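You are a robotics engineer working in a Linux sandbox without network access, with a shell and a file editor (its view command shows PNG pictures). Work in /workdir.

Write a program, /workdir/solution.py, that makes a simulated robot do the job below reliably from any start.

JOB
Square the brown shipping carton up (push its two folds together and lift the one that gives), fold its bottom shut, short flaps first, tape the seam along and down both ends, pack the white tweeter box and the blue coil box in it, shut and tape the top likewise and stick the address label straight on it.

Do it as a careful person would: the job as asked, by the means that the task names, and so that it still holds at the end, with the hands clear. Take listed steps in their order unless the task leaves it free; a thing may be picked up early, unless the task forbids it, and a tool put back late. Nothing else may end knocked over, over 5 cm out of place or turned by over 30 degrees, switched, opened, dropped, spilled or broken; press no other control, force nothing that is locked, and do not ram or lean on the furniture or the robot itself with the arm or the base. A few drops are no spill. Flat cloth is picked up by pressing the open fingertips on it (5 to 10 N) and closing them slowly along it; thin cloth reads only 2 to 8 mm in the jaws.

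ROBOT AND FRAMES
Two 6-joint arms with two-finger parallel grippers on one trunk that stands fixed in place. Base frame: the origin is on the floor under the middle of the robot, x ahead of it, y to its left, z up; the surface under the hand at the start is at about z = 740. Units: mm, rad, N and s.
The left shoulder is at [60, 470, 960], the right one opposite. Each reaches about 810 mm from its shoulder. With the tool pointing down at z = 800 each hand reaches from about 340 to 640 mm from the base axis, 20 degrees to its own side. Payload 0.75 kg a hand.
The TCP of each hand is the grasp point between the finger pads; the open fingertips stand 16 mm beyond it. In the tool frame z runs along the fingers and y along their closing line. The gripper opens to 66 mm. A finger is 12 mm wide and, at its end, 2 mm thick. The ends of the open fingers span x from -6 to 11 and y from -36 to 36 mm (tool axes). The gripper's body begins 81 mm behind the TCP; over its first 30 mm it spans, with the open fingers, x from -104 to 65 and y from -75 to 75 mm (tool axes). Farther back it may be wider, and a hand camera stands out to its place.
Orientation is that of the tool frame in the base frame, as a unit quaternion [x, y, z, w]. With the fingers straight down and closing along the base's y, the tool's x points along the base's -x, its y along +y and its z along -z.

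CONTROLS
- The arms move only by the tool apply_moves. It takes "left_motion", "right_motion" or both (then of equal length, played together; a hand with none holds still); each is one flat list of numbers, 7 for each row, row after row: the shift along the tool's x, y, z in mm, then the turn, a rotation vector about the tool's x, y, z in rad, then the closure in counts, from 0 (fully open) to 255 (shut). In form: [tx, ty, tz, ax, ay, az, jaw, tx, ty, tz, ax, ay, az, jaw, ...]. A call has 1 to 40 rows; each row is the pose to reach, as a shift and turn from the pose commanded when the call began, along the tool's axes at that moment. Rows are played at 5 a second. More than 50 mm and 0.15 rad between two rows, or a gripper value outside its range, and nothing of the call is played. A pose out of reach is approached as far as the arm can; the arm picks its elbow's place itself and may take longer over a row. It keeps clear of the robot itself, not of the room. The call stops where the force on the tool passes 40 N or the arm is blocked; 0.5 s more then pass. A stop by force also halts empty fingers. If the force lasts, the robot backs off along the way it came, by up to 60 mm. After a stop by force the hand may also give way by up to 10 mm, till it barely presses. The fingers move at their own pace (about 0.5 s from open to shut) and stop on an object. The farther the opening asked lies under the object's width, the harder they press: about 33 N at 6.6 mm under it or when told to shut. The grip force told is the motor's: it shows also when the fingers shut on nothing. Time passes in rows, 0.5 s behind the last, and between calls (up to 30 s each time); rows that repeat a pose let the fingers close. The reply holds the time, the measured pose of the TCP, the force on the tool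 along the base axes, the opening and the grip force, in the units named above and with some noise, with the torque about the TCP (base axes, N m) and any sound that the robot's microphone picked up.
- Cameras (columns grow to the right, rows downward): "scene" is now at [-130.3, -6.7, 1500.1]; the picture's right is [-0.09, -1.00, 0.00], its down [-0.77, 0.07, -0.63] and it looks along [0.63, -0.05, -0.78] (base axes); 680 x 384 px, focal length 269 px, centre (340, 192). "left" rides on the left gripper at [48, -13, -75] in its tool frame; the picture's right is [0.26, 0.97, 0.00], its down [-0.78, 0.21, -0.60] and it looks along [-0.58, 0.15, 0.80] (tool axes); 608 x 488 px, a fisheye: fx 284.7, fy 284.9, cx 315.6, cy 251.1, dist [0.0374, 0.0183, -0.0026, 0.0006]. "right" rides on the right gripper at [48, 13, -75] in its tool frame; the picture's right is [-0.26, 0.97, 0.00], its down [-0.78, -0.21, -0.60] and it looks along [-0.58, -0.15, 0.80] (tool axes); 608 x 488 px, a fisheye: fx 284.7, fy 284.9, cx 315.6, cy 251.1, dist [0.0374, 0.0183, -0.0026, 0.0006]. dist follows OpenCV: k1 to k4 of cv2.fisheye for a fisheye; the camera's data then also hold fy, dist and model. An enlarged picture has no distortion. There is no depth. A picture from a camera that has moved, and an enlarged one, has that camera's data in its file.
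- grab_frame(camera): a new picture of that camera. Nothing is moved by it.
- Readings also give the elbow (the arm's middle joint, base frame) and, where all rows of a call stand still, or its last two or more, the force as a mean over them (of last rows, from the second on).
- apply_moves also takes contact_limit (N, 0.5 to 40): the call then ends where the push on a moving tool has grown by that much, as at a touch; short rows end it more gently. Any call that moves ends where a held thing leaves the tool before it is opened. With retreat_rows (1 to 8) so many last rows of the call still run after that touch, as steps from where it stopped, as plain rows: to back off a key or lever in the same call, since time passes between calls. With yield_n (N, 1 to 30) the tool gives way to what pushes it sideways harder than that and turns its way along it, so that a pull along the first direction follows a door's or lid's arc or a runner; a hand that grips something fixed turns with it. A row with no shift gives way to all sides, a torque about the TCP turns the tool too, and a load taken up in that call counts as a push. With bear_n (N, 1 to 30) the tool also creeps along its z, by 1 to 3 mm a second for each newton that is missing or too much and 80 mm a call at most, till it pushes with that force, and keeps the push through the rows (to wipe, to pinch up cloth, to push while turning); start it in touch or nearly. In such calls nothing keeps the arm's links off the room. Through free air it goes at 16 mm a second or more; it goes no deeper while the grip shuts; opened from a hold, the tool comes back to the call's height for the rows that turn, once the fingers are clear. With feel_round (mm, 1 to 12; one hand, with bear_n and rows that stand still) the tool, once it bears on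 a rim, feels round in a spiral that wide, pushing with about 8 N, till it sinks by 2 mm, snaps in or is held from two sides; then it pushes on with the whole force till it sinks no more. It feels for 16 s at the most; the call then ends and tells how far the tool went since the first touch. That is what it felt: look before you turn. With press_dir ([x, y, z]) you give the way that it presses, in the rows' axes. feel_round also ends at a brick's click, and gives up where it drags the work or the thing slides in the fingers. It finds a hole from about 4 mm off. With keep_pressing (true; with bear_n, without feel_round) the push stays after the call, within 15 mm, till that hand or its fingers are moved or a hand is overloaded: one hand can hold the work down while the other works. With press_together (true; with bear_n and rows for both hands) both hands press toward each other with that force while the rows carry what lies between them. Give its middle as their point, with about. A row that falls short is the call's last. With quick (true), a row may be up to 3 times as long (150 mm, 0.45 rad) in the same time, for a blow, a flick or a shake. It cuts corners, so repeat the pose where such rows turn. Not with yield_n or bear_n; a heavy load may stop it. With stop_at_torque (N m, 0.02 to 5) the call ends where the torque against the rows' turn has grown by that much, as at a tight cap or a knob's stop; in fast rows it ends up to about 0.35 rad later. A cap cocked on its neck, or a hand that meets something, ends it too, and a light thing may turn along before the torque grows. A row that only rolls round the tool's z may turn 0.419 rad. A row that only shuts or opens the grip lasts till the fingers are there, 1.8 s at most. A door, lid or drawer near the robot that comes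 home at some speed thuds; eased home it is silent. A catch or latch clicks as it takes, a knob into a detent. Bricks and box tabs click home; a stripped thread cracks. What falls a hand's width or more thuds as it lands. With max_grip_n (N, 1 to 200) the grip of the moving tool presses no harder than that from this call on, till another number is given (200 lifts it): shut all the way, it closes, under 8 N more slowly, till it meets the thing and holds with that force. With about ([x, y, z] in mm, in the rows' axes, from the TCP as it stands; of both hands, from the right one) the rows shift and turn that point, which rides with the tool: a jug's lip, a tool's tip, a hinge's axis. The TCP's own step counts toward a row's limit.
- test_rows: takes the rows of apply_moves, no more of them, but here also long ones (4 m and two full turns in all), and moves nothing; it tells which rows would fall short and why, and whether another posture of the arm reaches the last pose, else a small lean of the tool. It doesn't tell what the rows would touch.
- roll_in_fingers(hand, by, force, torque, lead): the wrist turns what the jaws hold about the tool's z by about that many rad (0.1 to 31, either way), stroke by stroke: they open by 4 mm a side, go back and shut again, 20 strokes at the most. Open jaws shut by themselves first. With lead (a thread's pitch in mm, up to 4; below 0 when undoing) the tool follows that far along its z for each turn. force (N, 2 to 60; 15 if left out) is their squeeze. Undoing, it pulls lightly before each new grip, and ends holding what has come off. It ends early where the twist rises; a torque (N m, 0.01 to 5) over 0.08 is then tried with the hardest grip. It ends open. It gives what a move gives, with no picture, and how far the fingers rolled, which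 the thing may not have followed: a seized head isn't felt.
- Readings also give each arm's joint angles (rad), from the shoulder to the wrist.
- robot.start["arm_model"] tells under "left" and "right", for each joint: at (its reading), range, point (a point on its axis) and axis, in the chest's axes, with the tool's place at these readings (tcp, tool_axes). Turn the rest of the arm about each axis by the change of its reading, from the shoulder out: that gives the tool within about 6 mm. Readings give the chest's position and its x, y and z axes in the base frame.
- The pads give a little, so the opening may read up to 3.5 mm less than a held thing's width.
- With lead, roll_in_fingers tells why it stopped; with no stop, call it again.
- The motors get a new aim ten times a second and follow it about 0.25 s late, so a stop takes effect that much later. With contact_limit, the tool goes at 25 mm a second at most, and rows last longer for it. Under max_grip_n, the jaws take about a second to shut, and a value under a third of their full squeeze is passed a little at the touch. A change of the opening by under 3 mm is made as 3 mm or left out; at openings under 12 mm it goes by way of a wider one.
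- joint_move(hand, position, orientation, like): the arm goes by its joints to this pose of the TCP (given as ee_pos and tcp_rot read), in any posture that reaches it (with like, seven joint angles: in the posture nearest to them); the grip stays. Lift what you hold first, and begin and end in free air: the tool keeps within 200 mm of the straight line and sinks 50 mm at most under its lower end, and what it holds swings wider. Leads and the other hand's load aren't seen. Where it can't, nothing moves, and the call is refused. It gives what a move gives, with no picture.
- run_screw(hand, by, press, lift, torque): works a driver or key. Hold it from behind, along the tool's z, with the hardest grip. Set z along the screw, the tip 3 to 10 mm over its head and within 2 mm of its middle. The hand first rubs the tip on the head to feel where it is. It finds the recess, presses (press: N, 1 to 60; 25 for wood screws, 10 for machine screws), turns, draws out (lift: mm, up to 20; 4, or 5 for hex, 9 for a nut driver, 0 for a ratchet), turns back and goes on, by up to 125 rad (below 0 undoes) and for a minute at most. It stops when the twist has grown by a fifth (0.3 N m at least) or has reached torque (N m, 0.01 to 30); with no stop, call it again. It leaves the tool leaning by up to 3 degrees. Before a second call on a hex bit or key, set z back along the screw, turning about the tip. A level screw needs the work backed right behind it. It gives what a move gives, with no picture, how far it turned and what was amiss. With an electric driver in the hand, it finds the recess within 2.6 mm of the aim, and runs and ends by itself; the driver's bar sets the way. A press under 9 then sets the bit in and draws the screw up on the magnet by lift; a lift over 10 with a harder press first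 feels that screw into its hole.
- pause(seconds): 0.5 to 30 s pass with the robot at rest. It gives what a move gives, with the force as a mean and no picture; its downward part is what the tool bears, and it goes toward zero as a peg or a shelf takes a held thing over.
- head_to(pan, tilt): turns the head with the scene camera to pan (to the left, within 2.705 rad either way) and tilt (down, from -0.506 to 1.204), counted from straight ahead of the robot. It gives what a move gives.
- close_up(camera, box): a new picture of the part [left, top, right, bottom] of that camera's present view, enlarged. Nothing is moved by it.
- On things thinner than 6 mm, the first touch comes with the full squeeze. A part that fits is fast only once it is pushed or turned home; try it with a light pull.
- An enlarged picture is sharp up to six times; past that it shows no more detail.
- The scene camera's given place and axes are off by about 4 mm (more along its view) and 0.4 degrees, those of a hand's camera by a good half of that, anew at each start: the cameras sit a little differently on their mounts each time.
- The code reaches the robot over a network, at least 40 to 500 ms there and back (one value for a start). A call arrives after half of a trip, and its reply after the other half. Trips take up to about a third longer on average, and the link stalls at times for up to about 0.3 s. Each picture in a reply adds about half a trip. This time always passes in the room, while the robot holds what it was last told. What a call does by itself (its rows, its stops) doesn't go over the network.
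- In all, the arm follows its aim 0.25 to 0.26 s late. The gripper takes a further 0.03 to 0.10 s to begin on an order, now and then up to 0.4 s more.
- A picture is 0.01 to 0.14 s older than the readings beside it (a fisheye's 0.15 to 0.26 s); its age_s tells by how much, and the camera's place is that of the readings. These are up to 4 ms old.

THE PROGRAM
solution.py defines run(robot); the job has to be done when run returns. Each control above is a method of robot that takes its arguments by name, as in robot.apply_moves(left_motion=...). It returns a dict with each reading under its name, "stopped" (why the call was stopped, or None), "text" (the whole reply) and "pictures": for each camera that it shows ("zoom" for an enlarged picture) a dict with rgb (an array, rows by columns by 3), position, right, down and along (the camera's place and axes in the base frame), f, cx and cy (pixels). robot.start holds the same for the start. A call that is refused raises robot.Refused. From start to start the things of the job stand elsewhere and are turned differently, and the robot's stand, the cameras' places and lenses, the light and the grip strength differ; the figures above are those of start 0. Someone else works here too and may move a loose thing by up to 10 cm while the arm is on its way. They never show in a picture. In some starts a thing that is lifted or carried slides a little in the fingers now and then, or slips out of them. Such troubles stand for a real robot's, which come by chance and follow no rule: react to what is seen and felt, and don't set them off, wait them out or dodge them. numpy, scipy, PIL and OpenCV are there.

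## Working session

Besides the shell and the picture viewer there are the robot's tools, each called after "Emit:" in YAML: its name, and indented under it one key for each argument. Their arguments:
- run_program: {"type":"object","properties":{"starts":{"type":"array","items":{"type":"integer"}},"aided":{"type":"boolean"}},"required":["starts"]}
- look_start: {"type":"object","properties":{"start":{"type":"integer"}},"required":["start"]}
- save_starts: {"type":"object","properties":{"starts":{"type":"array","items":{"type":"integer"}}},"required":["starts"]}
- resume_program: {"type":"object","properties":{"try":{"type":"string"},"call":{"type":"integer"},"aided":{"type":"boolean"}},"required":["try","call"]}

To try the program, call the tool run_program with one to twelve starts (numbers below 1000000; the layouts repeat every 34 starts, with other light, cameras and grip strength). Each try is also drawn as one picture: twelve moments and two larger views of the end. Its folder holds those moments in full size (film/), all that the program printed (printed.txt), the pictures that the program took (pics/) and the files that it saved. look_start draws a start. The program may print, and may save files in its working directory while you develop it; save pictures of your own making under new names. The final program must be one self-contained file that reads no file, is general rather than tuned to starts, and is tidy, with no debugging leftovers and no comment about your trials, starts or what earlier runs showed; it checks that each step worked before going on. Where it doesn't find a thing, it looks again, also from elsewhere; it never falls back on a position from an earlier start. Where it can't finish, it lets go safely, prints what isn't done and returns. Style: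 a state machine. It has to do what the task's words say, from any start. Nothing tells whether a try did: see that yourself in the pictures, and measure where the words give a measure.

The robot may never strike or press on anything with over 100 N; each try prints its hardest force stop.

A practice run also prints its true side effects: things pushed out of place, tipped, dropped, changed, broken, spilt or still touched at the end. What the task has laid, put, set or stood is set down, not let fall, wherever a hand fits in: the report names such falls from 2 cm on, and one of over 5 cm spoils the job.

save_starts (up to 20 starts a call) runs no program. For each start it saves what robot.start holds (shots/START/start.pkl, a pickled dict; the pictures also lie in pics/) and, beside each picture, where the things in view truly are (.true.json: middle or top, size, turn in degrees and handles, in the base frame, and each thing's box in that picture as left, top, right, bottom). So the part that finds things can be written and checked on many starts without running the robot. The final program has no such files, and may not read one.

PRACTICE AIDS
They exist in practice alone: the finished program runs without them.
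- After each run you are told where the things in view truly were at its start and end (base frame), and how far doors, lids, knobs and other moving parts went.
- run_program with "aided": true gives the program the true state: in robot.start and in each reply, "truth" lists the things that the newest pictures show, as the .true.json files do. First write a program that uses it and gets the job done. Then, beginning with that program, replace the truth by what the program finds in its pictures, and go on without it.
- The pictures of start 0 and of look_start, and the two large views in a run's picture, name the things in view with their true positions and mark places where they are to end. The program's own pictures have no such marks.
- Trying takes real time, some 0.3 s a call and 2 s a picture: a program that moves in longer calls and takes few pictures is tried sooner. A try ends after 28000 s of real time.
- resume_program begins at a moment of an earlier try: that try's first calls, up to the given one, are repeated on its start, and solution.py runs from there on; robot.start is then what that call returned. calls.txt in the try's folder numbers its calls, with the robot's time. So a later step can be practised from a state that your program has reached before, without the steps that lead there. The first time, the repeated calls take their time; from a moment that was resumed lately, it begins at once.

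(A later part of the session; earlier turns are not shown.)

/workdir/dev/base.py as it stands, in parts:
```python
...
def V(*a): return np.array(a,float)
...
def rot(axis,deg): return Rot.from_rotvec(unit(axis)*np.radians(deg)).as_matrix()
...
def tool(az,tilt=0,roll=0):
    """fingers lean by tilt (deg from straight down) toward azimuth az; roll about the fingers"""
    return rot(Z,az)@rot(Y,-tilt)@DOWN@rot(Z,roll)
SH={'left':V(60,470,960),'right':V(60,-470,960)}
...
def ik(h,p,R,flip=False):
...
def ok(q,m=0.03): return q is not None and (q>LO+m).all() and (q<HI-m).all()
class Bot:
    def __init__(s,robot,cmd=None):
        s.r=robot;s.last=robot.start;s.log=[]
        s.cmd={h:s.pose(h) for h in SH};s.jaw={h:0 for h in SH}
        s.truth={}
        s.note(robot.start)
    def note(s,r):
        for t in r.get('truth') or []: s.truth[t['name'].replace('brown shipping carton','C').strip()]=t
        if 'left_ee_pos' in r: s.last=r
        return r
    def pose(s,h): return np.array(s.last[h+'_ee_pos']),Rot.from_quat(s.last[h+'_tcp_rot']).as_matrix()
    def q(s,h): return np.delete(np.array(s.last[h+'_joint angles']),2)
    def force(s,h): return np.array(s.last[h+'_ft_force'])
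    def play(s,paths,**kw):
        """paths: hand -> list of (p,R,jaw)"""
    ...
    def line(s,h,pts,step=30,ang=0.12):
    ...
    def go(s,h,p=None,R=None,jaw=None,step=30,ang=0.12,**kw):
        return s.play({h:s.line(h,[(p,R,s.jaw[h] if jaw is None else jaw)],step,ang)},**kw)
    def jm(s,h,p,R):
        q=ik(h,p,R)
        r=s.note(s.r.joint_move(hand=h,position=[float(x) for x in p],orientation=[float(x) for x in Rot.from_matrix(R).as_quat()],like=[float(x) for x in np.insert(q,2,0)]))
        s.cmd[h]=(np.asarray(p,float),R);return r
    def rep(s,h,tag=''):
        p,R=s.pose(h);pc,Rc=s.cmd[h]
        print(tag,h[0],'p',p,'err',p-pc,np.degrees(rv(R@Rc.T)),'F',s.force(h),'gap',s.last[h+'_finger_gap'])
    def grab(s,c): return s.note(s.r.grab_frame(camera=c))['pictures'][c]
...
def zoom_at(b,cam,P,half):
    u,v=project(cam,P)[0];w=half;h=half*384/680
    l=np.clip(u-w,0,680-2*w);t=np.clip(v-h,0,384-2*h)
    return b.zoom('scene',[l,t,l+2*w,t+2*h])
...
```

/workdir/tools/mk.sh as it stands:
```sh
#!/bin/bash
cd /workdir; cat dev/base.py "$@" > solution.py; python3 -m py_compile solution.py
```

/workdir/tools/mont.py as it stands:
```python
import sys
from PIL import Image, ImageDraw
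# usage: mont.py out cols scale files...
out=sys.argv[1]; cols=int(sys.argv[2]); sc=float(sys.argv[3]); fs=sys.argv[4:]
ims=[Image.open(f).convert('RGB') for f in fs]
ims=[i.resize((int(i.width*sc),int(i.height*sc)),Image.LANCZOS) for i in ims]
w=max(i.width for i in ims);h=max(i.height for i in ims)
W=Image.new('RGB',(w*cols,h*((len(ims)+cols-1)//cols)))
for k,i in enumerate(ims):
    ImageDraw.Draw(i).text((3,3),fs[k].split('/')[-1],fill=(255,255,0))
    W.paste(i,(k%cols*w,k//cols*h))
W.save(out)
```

View /workdir/scratch/m.png

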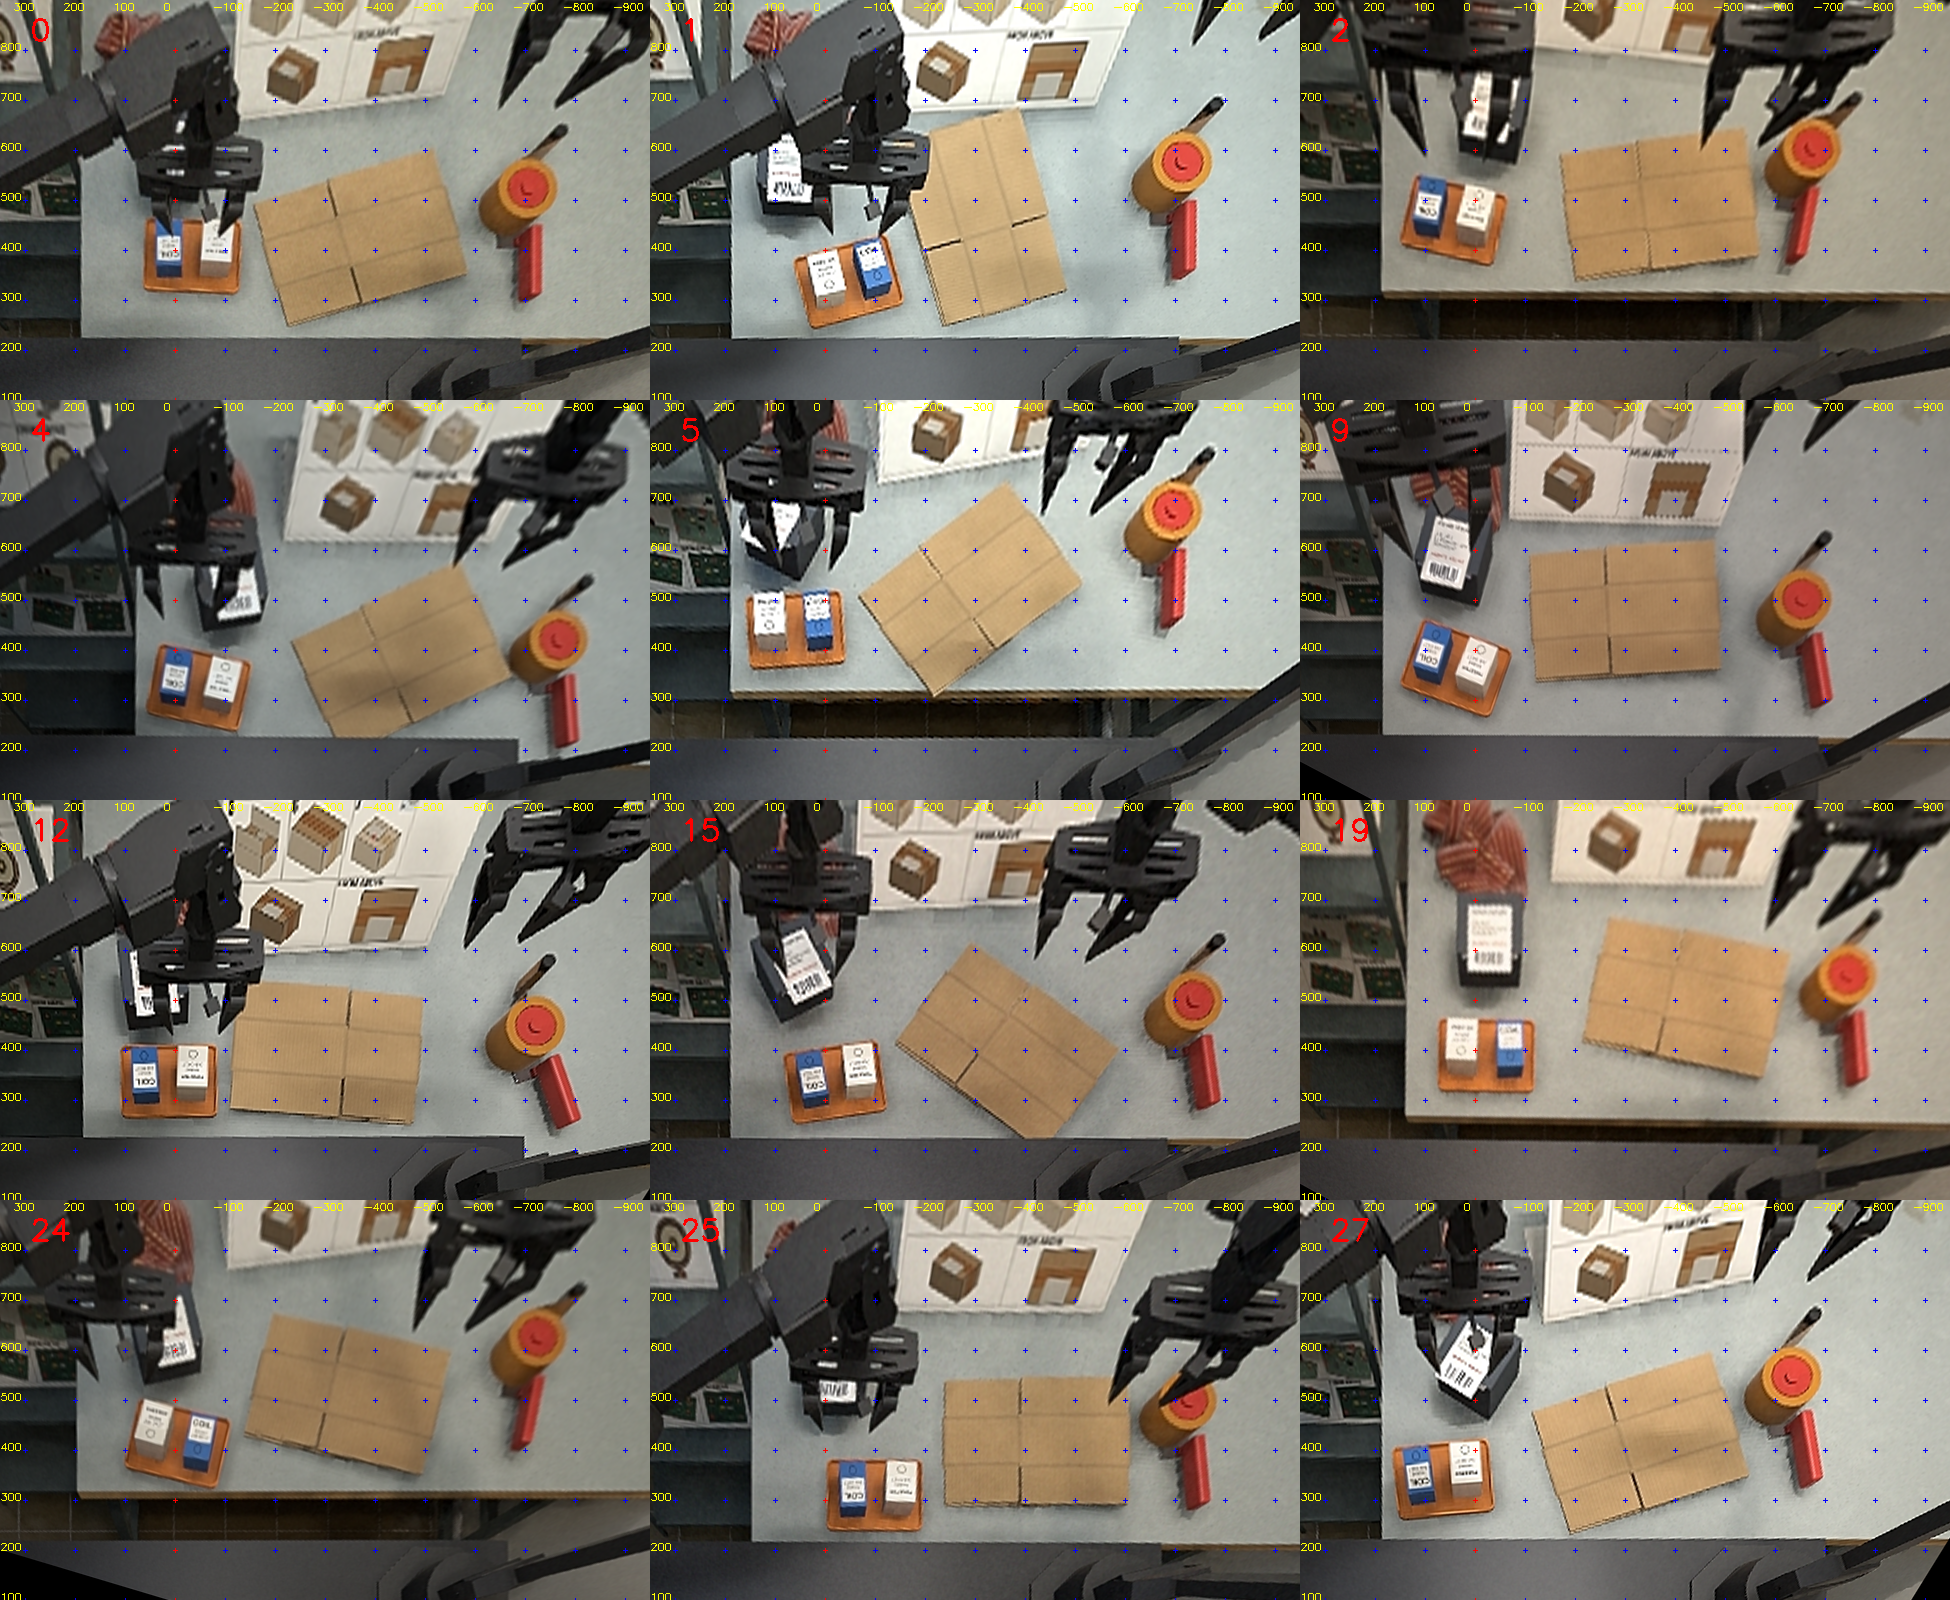

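```bash
cd /workdir; cat >> dev/base.py <<'E'
def snap(b,P,half=110,tag=''):
    c=getattr(b,'sc',None)
    if c is None: c=b.sc=b.grab('scene')
    b.truth={}
    z=zoom_at(b,c,P,half);T=b.truth
    s=' '.join('%s%s=%.0f'%(k.split()[1][0],k.split()[2][0],t['now']) for k,t in sorted(T.items()) if 'now' in t and k[0]=='C')
    C=T.get('C');I=T.get('C inside')
    print('SNAP',tag,s,'C',C and (C['centre'],C['yaw'],C['tilt']),'I',I and (I['top'],I['yaw']))
    return z
E
cat > dev/e2.py <<'E'
def run(robot):
    b=Bot(robot);L,R='left','right'
    C=b.truth['C'];yaw=C['yaw'];u=rot(Z,yaw)@X;c=V(*C['centre'][:2],740)
    A=c-110*u;B=c+260*u
    robot.head_to(pan=-0.5,tilt=0.9)
    RL=tool(yaw,30);RR=tool(yaw+90,0,0)
    pl=A-20*u;pr=B+25*u
    print(ik(L,pl+Z*20,RL)*57.3,ik(R,pr+Z*20,RR)*57.3)
    b.play({L:b.line(L,[(pl+Z*160,RL,255),(pl+Z*45,RL)]),R:b.line(R,[(pr+Z*160,RR,255),(pr+Z*45,RR)])})
    b.rep(L);b.rep(R)
    for z in (35,30,25,20,15,10,5):
        b.play({L:b.line(L,[(pl+Z*z,RL)]),R:b.line(R,[(pr+Z*z,RR)])})
        b.rep(L,z);b.rep(R,z)
    snap(b,A,56);snap(b,B,56);b.grab(L);b.grab(R)
    for d in (10,20,30,35,40,45,50,55,60):
        b.play({R:b.line(R,[(pr+Z*12-u*d,RR)])})
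        b.rep(L,d);b.rep(R,d)
        if d>=40: snap(b,c+70*u,110)
E
tools/mk.sh dev/e2.py
```

```text
(no output)
```

Emit:
run_program:
  starts: [27]
  aided: true

```text
start 27: the program ran to its end; ended at 21 s after 28 calls; force stops 0; side effects: ship carton left is still touched; ship carton back is still touched; picture: runs/005_start27/film.png
truly, at the start (base frame, mm): brown shipping carton middle [383.0, -249.0, 742.0], turned -73.0 degrees; white tweeter box middle [339.0, 22.0, 769.0], turned 93.0 degrees; brown shipping carton inside top [340.0, -262.0, 818.0], turned -73.0 degrees; blue coil box middle [330.0, 111.0, 765.0], turned 97.0 degrees; address label middle [507.0, 14.0, 815.0], turned -123.0 degrees; orange parts tray middle [335.0, 66.0, 746.0], turned 95.0 degrees; label feeder middle [529.0, -1.0, 777.0], turned -123.0 degrees; brown shipping carton back wall middle [427.0, -392.0, 751.0], turned to 178.0 degrees (shut 90.0, open 0.0); brown shipping carton back top flap middle [512.0, -365.0, 751.0], turned to 0.0 degrees (shut 90.0, open 0.0); brown shipping carton back bottom flap middle [343.0, -418.0, 751.0], turned to 0.0 degrees (shut 90.0, open 0.0); brown shipping carton left top flap middle [453.0, -190.0, 748.0], turned to 0.0 degrees (shut 90.0, open 0.0); brown shipping carton left wall middle [372.0, -215.0, 748.0], turned to 2.0 degrees (shut 90.0, open 0.0); brown shipping carton front top flap middle [467.0, -222.0, 742.0], turned to 0.0 degrees (shut 90.0, open 0.0); brown shipping carton front bottom flap middle [298.0, -275.0, 742.0], turned to 0.0 degrees (shut 90.0, open 0.0); red tape gun middle [460.0, -595.0, 769.0], turned 10.0 degrees; brown shipping carton left bottom flap middle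 [291.0, -241.0, 748.0], turned to 0.0 degrees (shut 90.0, open 0.0)
truly, at the end (base frame, mm): brown shipping carton middle [383.0, -242.0, 742.0], turned -74.0 degrees; white tweeter box middle [339.0, 22.0, 769.0], turned 93.0 degrees; brown shipping carton inside top [340.0, -255.0, 818.0], turned -74.0 degrees; blue coil box middle [330.0, 111.0, 765.0], turned 97.0 degrees; address label middle [507.0, 14.0, 815.0], turned -123.0 degrees; brown shipping carton left wall middle [373.0, -209.0, 748.0], turned to 2.0 degrees (shut 90.0, open 0.0); red tape gun middle [461.0, -602.0, 769.0], turned 8.0 degrees; brown shipping carton back wall middle [425.0, -386.0, 751.0], turned to 178.0 degrees (shut 90.0, open 0.0); brown shipping carton left top flap middle [454.0, -185.0, 748.0], turned to 0.0 degrees (shut 90.0, open 0.0); brown shipping carton left bottom flap middle [291.0, -233.0, 748.0], turned to 0.0 degrees (shut 90.0, open 0.0); brown shipping carton back top flap middle [510.0, -361.0, 751.0], turned to 0.0 degrees (shut 90.0, open 0.0); brown shipping carton back bottom flap middle [340.0, -411.0, 751.0], turned to 0.0 degrees (shut 90.0, open 0.0); brown shipping carton front top flap middle [468.0, -217.0, 742.0], turned to 0.0 degrees (shut 90.0, open 0.0); brown shipping carton front bottom flap middle [297.0, -268.0, 742.0], turned to 0.0 degrees (shut 90.0, open 0.0); orange parts tray middle [335.0, 66.0, 746.0], turned 95.0 degrees; label feeder middle [529.0, -1.0, 777.0], turned -123.0 degrees
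truly, parts that move: brown shipping carton back wall turns from 90 (shut) to 0 (open) degrees: 178 at the start, 178 to 178 on the way, 178 at the end; brown shipping carton back top flap turns from 90 (shut) to 0 (open) degrees: 0 at the start, 0 to 0 on the way, 0 at the end; brown shipping carton back bottom flap turns from 90 (shut) to 0 (open) degrees: 0 at the start, 0 to 0 on the way, 0 at the end; brown shipping carton left top flap turns from 90 (shut) to 0 (open) degrees: 0 at the start, 0 to 0 on the way, 0 at the end; brown shipping carton left wall turns from 90 (shut) to 0 (open) degrees: 2 at the start, 2 to 2 on the way, 2 at the end; brown shipping carton front top flap turns from 90 (shut) to 0 (open) degrees: 0 at the start, 0 to 0 on the way, 0 at the end; brown shipping carton front bottom flap turns from 90 (shut) to 0 (open) degrees: 0 at the start, 0 to 0 on the way, 0 at the end; brown shipping carton left bottom flap turns from 90 (shut) to 0 (open) degrees: 0 at the start, 0 to 0 on the way, 0 at the end
 ft=0 lb=0 lt=0 lw=2 C ([383.0, -249.0, 742.0], -73.0, 0) I ([340.0, -262.0, 818.0], -73.0)
10 l p [ 346.5 -127.5  760.7] err [ 1.5 -2.8 15.7] [-0.7 -0.3  0.1] F [-8.3 16.1 12.7] gap 0.0
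10 r p [ 470.9 -518.7  756. ] err [ 7.5 -6.7  4. ] [-0.1 -0.8  0. ] F [18.1 -6.6  3. ] gap 0.0
20 l p [ 346.5 -127.6  760.7] err [ 1.5 -2.9 15.7] [-0.8 -0.3  0.1] F [-7.5 14.6 11.2] gap 0.0
20 r p [ 467.8 -514.1  756.1] err [  7.3 -11.7   4.1] [-0.2 -1.  -0.2] F [ 16.7 -10.9   3.7] gap 0.0
30 l p [ 346.6 -127.7  760.7] err [ 1.6 -3.  15.7] [-0.8 -0.3  0.1] F [-6.9 13.9 10.5] gap 0.0
30 r p [ 464.7 -505.9  756.1] err [  7.1 -13.    4.1] [-0.2 -0.8 -0.3] F [ 14.6 -12.2   6. ] gap 0.0
35 l p [ 346.6 -127.7  760.7] err [ 1.6 -3.  15.7] [-0.8 -0.3  0.1] F [-6.8 12.9 11.6] gap 0.0
35 r p [ 462.9 -501.4  756.4] err [  6.8 -13.3   4.4] [-0.2 -0.8 -0.2] F [ 15.9 -12.1   5.7] gap 0.0
40 l p [ 347.5 -127.4  760.5] err [ 2.5 -2.7 15.5] [-0.8 -0.2  0.2] F [-6.2 12.5 10.6] gap 0.0
40 r p [ 461.7 -497.8  756.3] err [  7.1 -14.5   4.3] [-0.3 -1.  -0.3] F [ 15.9 -14.7   6.1] gap 0.0
SNAP  bb=0 bt=0 bw=178 fb=0 ft=0 lb=0 lt=0 lw=2 rb=-0 rw=2 C ([382.0, -244.0, 742.0], -73.0, 0) I ([339.0, -258.0, 819.0], -73.0)
45 l p [ 348.5 -127.1  760.6] err [ 3.5 -2.4 15.6] [-0.8 -0.4  0.2] F [-5.8 13.4 11.9] gap 0.0
45 r p [ 461.5 -497.8  756.4] err [  8.3 -19.3   4.4] [-0.6 -1.1 -0.4] F [ 19.8 -18.5   3.7] gap 0.0
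SNAP  bb=0 bt=0 bw=178 fb=0 ft=0 lb=0 lt=0 lw=2 rb=-0 rw=2 C ([382.0, -244.0, 742.0], -73.0, 0) I ([339.0, -258.0, 819.0], -73.0)
50 l p [ 350.6 -126.   760.4] err [ 5.6 -1.3 15.4] [-0.8 -0.3  0.5] F [-5.8 15.4 12.7] gap 0.0
50 r p [ 460.9 -497.6  756.4] err [  9.2 -23.9   4.4] [-0.8 -1.2 -0.6] F [ 20.1 -22.    2.4] gap 0.0
SNAP  bb=0 bt=0 bw=178 fb=0 ft=0 lb=0 lt=0 lw=2 rb=-0 rw=2 C ([382.0, -244.0, 742.0], -73.0, 0) I ([339.0, -257.0, 819.0], -73.0)
55 l p [ 352.3 -125.2  760.5] err [ 7.3 -0.5 15.5] [-0.7 -0.4  0.6] F [-5.2 16.5 13.8] gap 0.0
55 r p [ 459.9 -497.4  756.7] err [  9.7 -28.4   4.7] [-1.1 -1.2 -0.8] F [ 20.7 -26.6   1.7] gap 0.0
SNAP  bb=0 bt=0 bw=178 fb=0 ft=0 lb=0 lt=0 lw=2 rb=-0 rw=2 C ([382.0, -243.0, 742.0], -73.0, 0) I ([340.0, -256.0, 818.0], -73.0)
60 l p [ 353.5 -124.3  760.4] err [ 8.5  0.4 15.4] [-0.7 -0.4  0.7] F [-5.7 16.9 14.7] gap 0.0
60 r p [ 458.8 -497.5  756.6] err [ 10.  -33.3   4.6] [-1.2 -1.3 -1.2] F [ 22.6 -30.    1.5] gap 0.0
SNAP  bb=0 bt=0 bw=178 fb=0 ft=0 lb=0 lt=0 lw=2 rb=-0 rw=2 C ([383.0, -242.0, 742.0], -74.0, 0) I ([340.0, -255.0, 818.0], -74.0)
```

```bash
cd /workdir; d=$(ls -d runs/* | tail -1); cat $d/printed.txt | head -20; python3 tools/mont.py scratch/m.png 3 0.8 $(ls $d/pics/*.png | grep -v 000_ | tail -9)
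```

```text
[ 62.9  59.7  55.3   8.7  35.7 -15.9] [ -7.2  32.  106.2   0.   41.9 -24.2]
 l p [ 347.1 -127.6  797.3] err [ 2.1 -2.9 12.3] [-0.7 -0.3  0.1] F [ 1.7 -5.8  4.3] gap 0.0
 r p [ 471.2 -519.9  790.8] err [4.9 1.6 5.8] [ 0.1 -0.5  0.2] F [ 4.3 -1.1  5.7] gap 0.0
35 l p [ 346.9 -127.7  786.2] err [ 1.9 -3.  11.2] [-0.7 -0.3  0.1] F [ 2.1 -3.8  4.6] gap 0.0
35 r p [ 471.7 -519.1  782.7] err [5.4 2.4 7.7] [ 0.1 -0.7  0.1] F [ 5.5 -0.3  6. ] gap 0.0
30 l p [ 346.8 -126.8  779.6] err [ 1.8 -2.1  9.6] [-0.6 -0.3  0.1] F [-3.2  5.   4.6] gap 0.0
30 r p [ 471.7 -519.   777.1] err [5.4 2.5 7.1] [ 0.2 -0.7  0.1] F [4.4 0.7 6.6] gap 0.0
25 l p [ 346.8 -127.2  775.6] err [ 1.8 -2.5 10.6] [-0.6 -0.2  0.1] F [-1.1  1.8  3.9] gap 0.0
25 r p [ 471.1 -518.7  771.7] err [4.8 2.8 6.7] [ 0.2 -0.4  0.2] F [3.7 0.3 6.6] gap 0.0
20 l p [ 346.4 -126.4  769.4] err [ 1.4 -1.7  9.4] [-0.5 -0.2  0.1] F [-4.4  7.   5.2] gap 0.0
20 r p [ 471.2 -518.5  766.1] err [4.9 3.  6.1] [ 0.2 -0.4  0.4] F [2.3 1.9 6.2] gap 0.0
15 l p [ 345.8 -125.9  763.5] err [ 0.8 -1.2  8.5] [-0.2 -0.1  0. ] F [-5.5 10.8  4.3] gap 0.0
15 r p [ 471.2 -518.4  761.4] err [4.9 3.1 6.4] [ 0.2 -0.4  0.4] F [ 2.7 -0.7  6.3] gap 0.0
10 l p [ 345.7 -125.7  760.6] err [ 0.7 -1.  10.6] [-0.2 -0.1  0.1] F [-10.8  20.4   9.4] gap 0.0
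10 r p [ 471.  -518.3  756.5] err [4.7 3.2 6.5] [ 0.2 -0.4  0.4] F [2.6 0.1 6.2] gap 0.0
5 l p [ 346.3 -126.4  760.2] err [ 1.3 -1.7 15.2] [-0.5 -0.2  0. ] F [-13.1  27.1  13.8] gap 0.0
5 r p [ 471.2 -518.6  756. ] err [ 4.9  2.9 11. ] [ 0.1 -0.6  0.4] F [-1.8  0.9 16.5] gap 0.0
SNAP  bb=0 bt=0 bw=178 fb=0 ft=0 lb=0 lt=0 lw=2 C ([383.0, -249.0, 742.0], -73.0, 0) I ([340.0, -262.0, 818.0], -73.0)
SNAP  bb=0 bt=0 bw=178 fb=0 ft=0 lb=0 lt=0 lw=2 C ([383.0, -249.0, 742.0], -73.0, 0) I ([340.0, -262.0, 818.0], -73.0)
10 l p [ 346.5 -127.5  760.7] err [ 1.5 -2.8 15.7] [-0.7 -0.3  0.1] F [-8.3 16.1 12.7] gap 0.0
```

View /workdir/scratch/m.png

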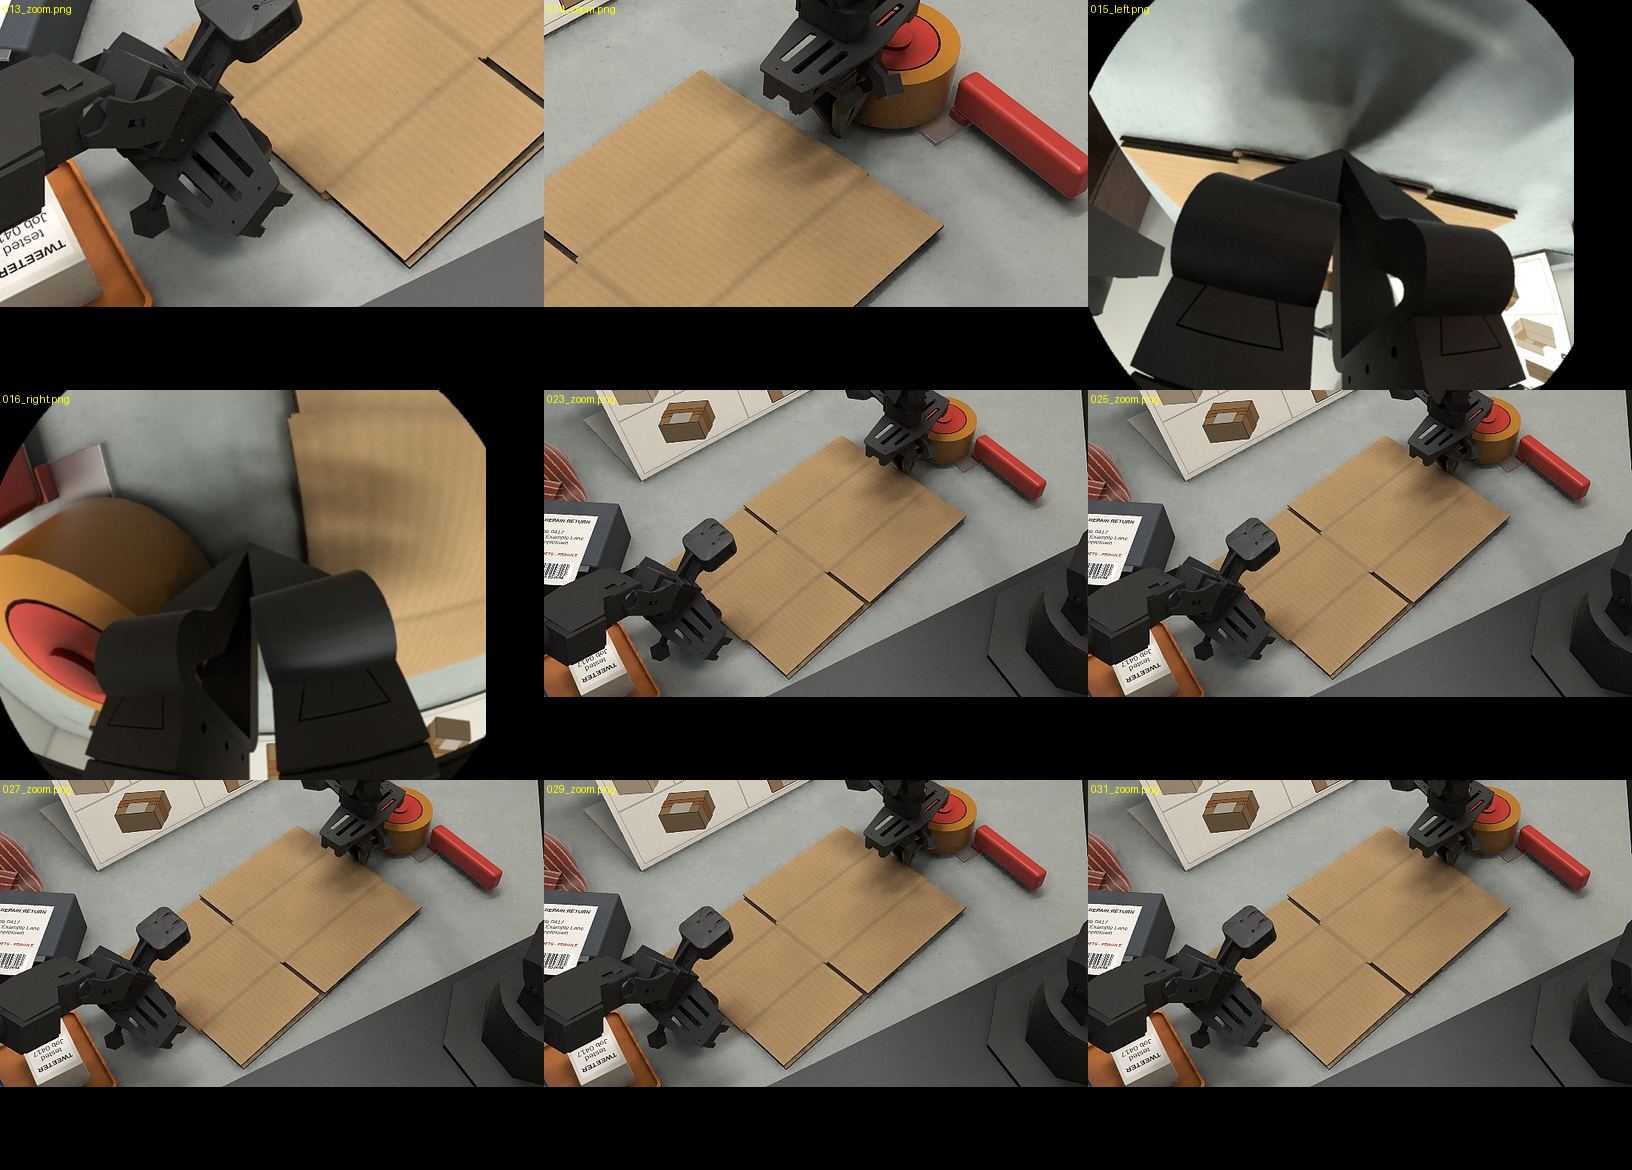

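```bash
cd /workdir; cat runs/005_start27/calls.txt | tr '\n' ';' | cut -c1-900; python3 - <<'E'
import re
s=open('/workdir/dev/base.py').read()
s=s.replace('''class Bot:
    def __init__(s,robot,cmd=None):
        s.r=robot;s.last=robot.start;s.log=[]
        s.cmd={h:s.pose(h) for h in SH};s.jaw={h:0 for h in SH}
        s.truth={}
        s.note(robot.start)
''','''class Counted:
    def __init__(s,robot): s._r=robot;s.n=0
    def __getattr__(s,k):
        f=getattr(s._r,k)
        if k in ('start','Refused'): return f
        def g(**kw):
            s.n+=1
            return f(**kw)
        return g
class Bot:
    def __init__(s,robot,load=None):
        s.r=Counted(robot);s.last=robot.start;s.v={}
        s.cmd={h:s.pose(h) for h in SH};s.jaw={h:0 for h in SH}
        s.truth={}
        if load:
            s.cmd,s.jaw,s.v,s.r.n,s.last,s.sc=pickle.load(open('/workdir/runs/'+load+'.pkl','rb'))
        s.note(robot.start)
    def mark(s,name):
        print('MARK',name,s.r.n)
        sc=getattr(s,'sc',None)
        pickle.dump((s.cmd,s.jaw,s.v,s.r.n,{k:v for k,v in s.last.items() if k!='pictures'},sc and {k:v for k,v in sc.items() if k!='rgb'}),open(name+'.pkl','wb'))
    def head(s,pan,tilt): s.note(s.r.head_to(pan=pan,tilt=tilt));s.sc=None
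''')
open('/workdir/dev/base.py','w').write(s)
E
cat > dev/e2.py <<'E'
def run(robot):
    b=Bot(robot);L,R='left','right'
    C=b.truth['C'];yaw=C['yaw'];u=rot(Z,yaw)@X;c=V(*C['centre'][:2],740)
    A=c-110*u;B=c+260*u
    b.head(-0.5,0.9)
    RL=tool(yaw,30);RR=tool(yaw+90,0,0)
    pl=A-15*u;pr=B+12*u
    b.jm(L,pl+Z*160,RL);b.jm(R,pr+Z*160,RR);b.rep(L);b.rep(R)
    b.play({L:b.line(L,[(pl+Z*160,RL,255),(pl+Z*45,RL)]),R:b.line(R,[(pr+Z*160,RR,255),(pr+Z*45,RR)])})
    b.rep(L);b.rep(R)
    b.play({L:b.line(L,[(pl+Z*16,RL)]),R:b.line(R,[(pr+Z*16,RR)])})
    b.play({R:b.line(R,[(pr+Z*16-u*32,RR)])})
    b.rep(L);b.rep(R);snap(b,c+70*u,110)
    b.v=dict(u=u,c=c,pr=pr);b.mark('push')
    for th in (4,8,12,20,30,45,60,75,90):
        t=np.radians(th)
        b.go(R,pr+Z*(16+150*np.sin(t))-u*(32+150*(1-np.cos(t))),step=8)
        b.rep(R,th);snap(b,c+70*u+Z*50,110)
    b.mark('up')
E
tools/mk.sh dev/e2.py
cat > tools/last.sh <<'E'
#!/bin/bash
# montage of last n pictures of latest run: last.sh n cols scale [pattern]
cd /workdir; d=$(ls -d runs/* | tail -1); echo $d; python3 tools/mont.py scratch/m.png ${2:-3} ${3:-0.7} $(ls $d/pics/*${4}*.png | grep -v 000_ | tail -${1:-9})
E
chmod +x tools/last.sh
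```

```text
1 1.5 s head_to;2 5.3 s apply_moves;3 6.2 s apply_moves;4 7.0 s apply_moves;5 7.9 s apply_moves;6 8.7 s apply_moves;7 9.6 s apply_moves;8 10.4 s apply_moves;9 11.3 s apply_moves;10 11.4 s grab_frame;11 11.6 s close_up;12 11.8 s close_up;13 12.1 s grab_frame;14 12.3 s grab_frame;15 13.2 s apply_moves;16 14.1 s apply_moves;17 14.9 s apply_moves;18 15.7 s apply_moves;19 16.6 s apply_moves;20 16.8 s close_up;21 17.8 s apply_moves;22 17.9 s close_up;23 18.8 s apply_moves;24 18.9 s close_up;25 19.9 s apply_moves;26 20.0 s close_up;27 20.9 s apply_moves;28 21.1 s close_up;
```

Emit:
run_program:
  starts: [27]
  aided: true

```text
start 27: the program ran to its end; ended at 24 s after 26 calls; force stops 2, the hardest at 40 N; side effects: ship carton left is still touched; ship carton right is still touched; picture: runs/006_start27/film.png
truly, at the start (base frame, mm): brown shipping carton middle [383.0, -249.0, 742.0], turned -73.0 degrees; white tweeter box middle [339.0, 22.0, 769.0], turned 93.0 degrees; brown shipping carton inside top [340.0, -262.0, 818.0], turned -73.0 degrees; blue coil box middle [330.0, 111.0, 765.0], turned 97.0 degrees; address label middle [507.0, 14.0, 815.0], turned -123.0 degrees; orange parts tray middle [335.0, 66.0, 746.0], turned 95.0 degrees; label feeder middle [529.0, -1.0, 777.0], turned -123.0 degrees; brown shipping carton back wall middle [427.0, -392.0, 751.0], turned to 178.0 degrees (shut 90.0, open 0.0); brown shipping carton back top flap middle [512.0, -365.0, 751.0], turned to 0.0 degrees (shut 90.0, open 0.0); brown shipping carton back bottom flap middle [343.0, -418.0, 751.0], turned to 0.0 degrees (shut 90.0, open 0.0); brown shipping carton left top flap middle [453.0, -190.0, 748.0], turned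 to 0.0 degrees (shut 90.0, open 0.0); brown shipping carton left wall middle [372.0, -215.0, 748.0], turned to 2.0 degrees (shut 90.0, open 0.0); brown shipping carton front top flap middle [467.0, -222.0, 742.0], turned to 0.0 degrees (shut 90.0, open 0.0); brown shipping carton front bottom flap middle [298.0, -275.0, 742.0], turned to 0.0 degrees (shut 90.0, open 0.0); red tape gun middle [460.0, -595.0, 769.0], turned 10.0 degrees; brown shipping carton left bottom flap middle [291.0, -241.0, 748.0], turned to 0.0 degrees (shut 90.0, open 0.0)
truly, at the end (base frame, mm): brown shipping carton middle [380.0, -243.0, 745.0], turned -74.0 degrees; white tweeter box middle [339.0, 22.0, 769.0], turned 93.0 degrees; brown shipping carton inside top [339.0, -255.0, 822.0], turned -74.0 degrees; blue coil box middle [330.0, 111.0, 765.0], turned 97.0 degrees; address label middle [507.0, 14.0, 815.0], turned -123.0 degrees; brown shipping carton left wall middle [355.0, -154.0, 820.0], turned to 75.3 degrees (shut 90.0, open 0.0); brown shipping carton right wall middle [418.0, -368.0, 819.0], turned to 75.3 degrees (shut 90.0, open 0.0); brown shipping carton left bottom flap middle [274.0, -178.0, 821.0], turned to -0.0 degrees (shut 90.0, open 0.0); brown shipping carton left top flap middle [437.0, -130.0, 818.0], turned to -0.0 degrees (shut 90.0, open 0.0); brown shipping carton back wall middle [393.0, -279.0, 893.0], turned to 104.7 degrees (shut 90.0, open 0.0); brown shipping carton right bottom flap middle [337.0, -392.0, 820.0], turned to -0.0 degrees (shut 90.0, open 0.0); brown shipping carton back bottom flap middle [308.0, -304.0, 895.0], turned to -0.0 degrees (shut 90.0, open 0.0); brown shipping carton back top flap middle [479.0, -254.0, 892.0],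 turned to -0.0 degrees (shut 90.0, open 0.0); brown shipping carton front bottom flap middle [295.0, -268.0, 746.0], turned to 0.5 degrees (shut 90.0, open 0.0); brown shipping carton front top flap middle [466.0, -218.0, 744.0], turned to 0.5 degrees (shut 90.0, open 0.0); orange parts tray middle [335.0, 66.0, 746.0], turned 95.0 degrees
truly, parts that move: brown shipping carton back wall turns from 90 (shut) to 0 (open) degrees: 178 at the start, 103.4 to 178 on the way, 104.7 at the end; brown shipping carton back top flap turns from 90 (shut) to 0 (open) degrees: 0 at the start, 0 to 0 on the way, -0 at the end; brown shipping carton back bottom flap turns from 90 (shut) to 0 (open) degrees: 0 at the start, 0 to 0 on the way, -0 at the end; brown shipping carton left top flap turns from 90 (shut) to 0 (open) degrees: 0 at the start, 0 to 0 on the way, -0 at the end; brown shipping carton left wall turns from 90 (shut) to 0 (open) degrees: 2 at the start, 2 to 76.6 on the way, 75.3 at the end; brown shipping carton front top flap turns from 90 (shut) to 0 (open) degrees: 0 at the start, 0 to 0.5 on the way, 0.5 at the end; brown shipping carton front bottom flap turns from 90 (shut) to 0 (open) degrees: 0 at the start, 0 to 0.5 on the way, 0.5 at the end; brown shipping carton left bottom flap turns from 90 (shut) to 0 (open) degrees: 0 at the start, 0 to 0 on the way, -0 at the end
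the measured one
 l p [ 347.6 -126.   760.8] err [1.1 3.5 4.8] [0.6 0.1 0.3] F [-2.6  3.8  0.3] gap 0.0
 r p [ 460.8 -506.8  756.8] err [0. 0. 0.] [0. 0. 0.] F [-12.5   1.8   1.7] gap 0.0
SNAP  bb=0 bt=0 bw=178 fb=0 ft=0 lb=0 lt=0 lw=2 C ([383.0, -249.0, 742.0], -73.0, 0) I ([340.0, -262.0, 818.0], -73.0)
MARK push 8
4 r p [ 457.3 -495.5  760.4] err [  4.2 -17.3  -6.1] [-0.6  0.1 -0.8] F [ 19.  -14.   -8.5] gap 0.0
SNAP  bb=0 bt=0 bw=178 fb=0 ft=0 lb=0 lt=0 lw=2 C ([380.0, -242.0, 744.0], -73.0, 0) I ([337.0, -255.0, 821.0], -73.0)
8 r p [ 456.8 -494.3  771.5] err [  4.1 -17.2  -5.4] [-0.7  0.  -0.8] F [ 16.2 -14.2  -8.5] gap 0.0
SNAP  bb=0 bt=0 bw=178 fb=0 ft=0 lb=0 lt=0 lw=2 C ([380.0, -241.0, 747.0], -73.0, 2) I ([337.0, -252.0, 824.0], -73.0)
12 r p [ 456.8 -493.5  781.8] err [  4.6 -18.1  -5.4] [-0.8 -0.1 -0.8] F [ 16.7 -14.2  -7. ] gap 0.0
SNAP  bb=0 bt=0 bw=178 fb=0 ft=0 lb=0 lt=0 lw=2 C ([380.0, -241.0, 750.0], -73.0, 3) I ([336.0, -249.0, 827.0], -73.0)
20 r p [ 454.7 -491.3  802.2] err [  4.2 -21.4  -5.1] [-0.9  0.1 -0.9] F [ 10.7 -16.8  -5.4] gap 0.0
SNAP  bb=0 bt=0 bw=178 fb=0 ft=0 lb=0 lt=0 lw=2 C ([380.0, -240.0, 756.0], -73.0, 7) I ([335.0, -245.0, 833.0], -73.0)
30 r p [ 452.3 -487.   828. ] err [  5.  -27.7  -3. ] [-1.6 -0.4 -1. ] F [  8.6 -20.7  -3.5] gap 0.0
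SNAP  bb=0 bt=0 bw=178 fb=0 ft=0 lb=0 lt=0 lw=2 C ([379.0, -239.0, 764.0], -73.0, 11) I ([332.0, -239.0, 839.0], -73.0)
45 r p [ 444.2 -452.7  859.1] err [  3.9 -16.2  -3. ] [-1.1 -0.1 -0.4] F [  3.1 -10.3  -2. ] gap 0.0
SNAP  bb=-0 bt=-0 bw=134 fb=0 ft=-0 lb=-0 lt=-0 lw=46 rb=-0 C ([381.0, -242.0, 743.0], -73.0, 1) I ([339.0, -256.0, 820.0], -73.0)
60 r p [ 434.5 -420.8  884.6] err [  3.3 -14.   -1.3] [-1.1 -0.1 -0.2] F [-0.4 -8.6  0.3] gap 0.0
SNAP  bb=-0 bt=-0 bw=117 fb=0 ft=-0 lb=-0 lt=-0 lw=63 rb=-0 C ([381.0, -242.0, 743.0], -73.0, 1) I ([339.0, -257.0, 820.0], -73.0)
75 r p [ 424.6 -390.   898.8] err [  3.9 -17.8  -2.1] [-1.3  0.2 -0.4] F [ -7.  -14.3  -5. ] gap 0.0
SNAP  bb=-0 bt=-0 bw=103 fb=0 ft=0 lb=-0 lt=-0 lw=77 rb=-0 C ([381.0, -243.0, 744.0], -73.0, 1) I ([339.0, -257.0, 821.0], -73.0)
STOP stopped in row 5 (right hand): the force on the tool passed its limit at 40 N (the readings are from after the stop); the commanded pose is now the measured one
90 r p [ 425.  -392.8  901.7] err [0. 0. 0.] [0. 0. 0.] F [-0.4 -1.8 -1.3] gap 0.0
SNAP  bb=-0 bt=-0 bw=105 fb=0 ft=0 lb=-0 lt=-0 lw=75 rb=-0 C ([380.0, -243.0, 745.0], -74.0, 1) I ([339.0, -255.0, 822.0], -74.0)
MARK up 26
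```

```bash
cd /workdir; tools/last.sh 9 3 0.7; d=$(ls -d runs/* | tail -1); ls $d; head -8 $d/printed.txt
```

```text
runs/006_start27
calls.txt
film
film.png
pics
printed.txt
push.pkl
solution.py
up.pkl
 l p [ 346.6 -127.1  892.7] err [ 0.1  2.4 -7.3] [0.8 0.4 0.2] F [-2.   3.9  3.9] gap 66.0
 r p [ 462.5 -507.4  900.2] err [-0.   1.7  0.2] [-0.1  0.3 -0.2] F [ 4.4 -0.6  5.7] gap 66.0
 l p [ 346.2 -126.8  781. ] err [-0.3  2.7 -4. ] [0.7 0.3 0.4] F [ 3.6 -5.1  4.1] gap 0.0
 r p [ 462.5 -508.1  784.6] err [-0.   1.  -0.4] [0.  0.5 0. ] F [ 4.5 -0.1  5.1] gap 0.0
STOP stopped in row 2 (left hand): the force on the tool passed its limit at 40 N (the readings are from after the stop); the commanded pose is now the measured one
 l p [ 347.6 -126.   760.8] err [1.1 3.5 4.8] [0.6 0.1 0.3] F [-2.6  3.8  0.3] gap 0.0
 r p [ 460.8 -506.8  756.8] err [0. 0. 0.] [0. 0. 0.] F [-12.5   1.8   1.7] gap 0.0
SNAP  bb=0 bt=0 bw=178 fb=0 ft=0 lb=0 lt=0 lw=2 C ([383.0, -249.0, 742.0], -73.0, 0) I ([340.0, -262.0, 818.0], -73.0)
```

View /workdir/scratch/m.png

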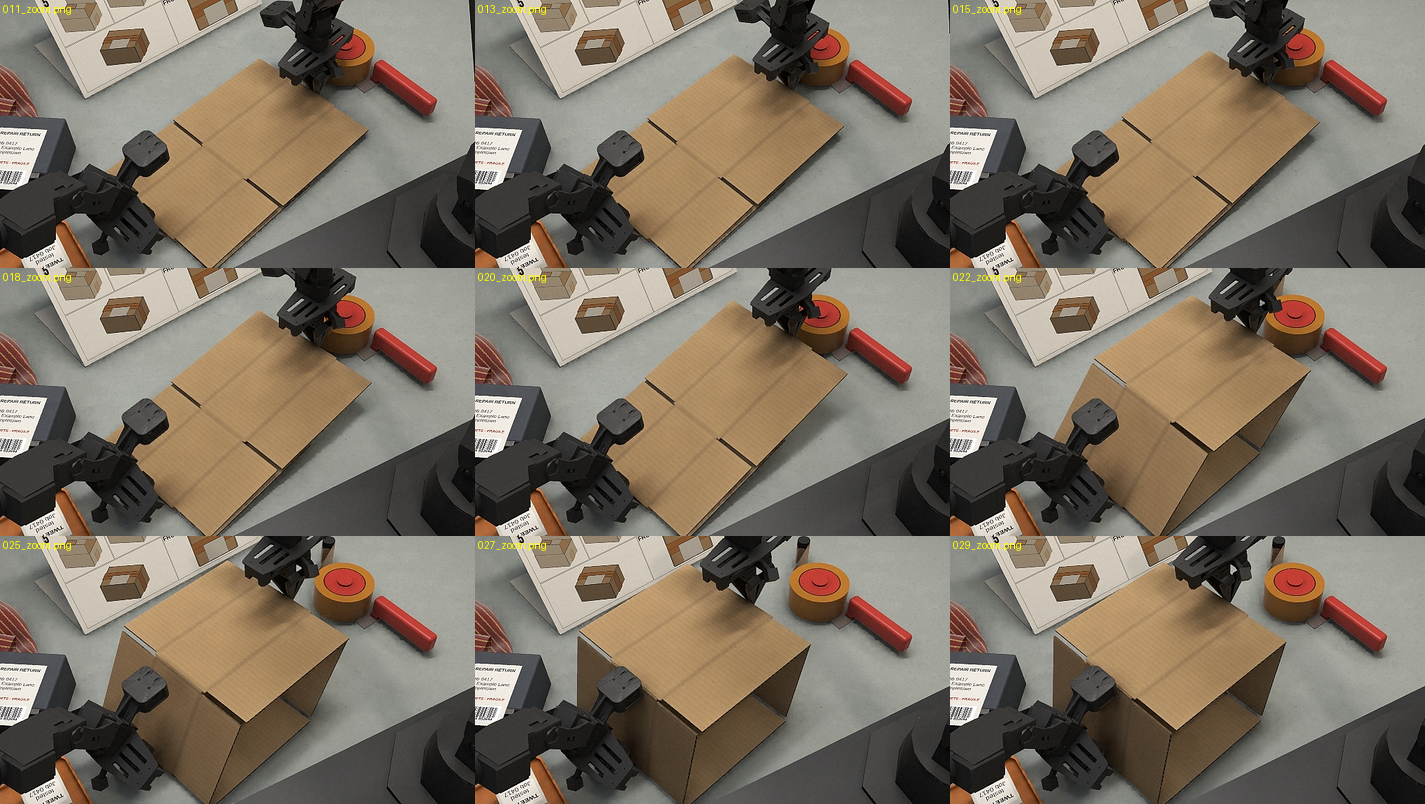

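```bash
cd /workdir
cat > dev/e3.py <<'E'
def run(robot):
    b=Bot(robot,'006_start27/up');L,R='left','right'
    u,c=b.v['u'],b.v['c'];P=c+40*u+Z*70
    p,Rr=b.cmd[R]
    for d in (10,20,35,50):
        b.go(R,p+u*d,step=5);b.rep(R);snap(b,P,110,d)
    b.go(R,p+u*50+Z*80)
    b.r.pause(seconds=10);snap(b,P,110,d)
    b.go(L,b.cmd[L][0]-u*20+Z*30);snap(b,P,110,d)
E
tools/mk.sh dev/e3.py
```

```text
(no output)
```

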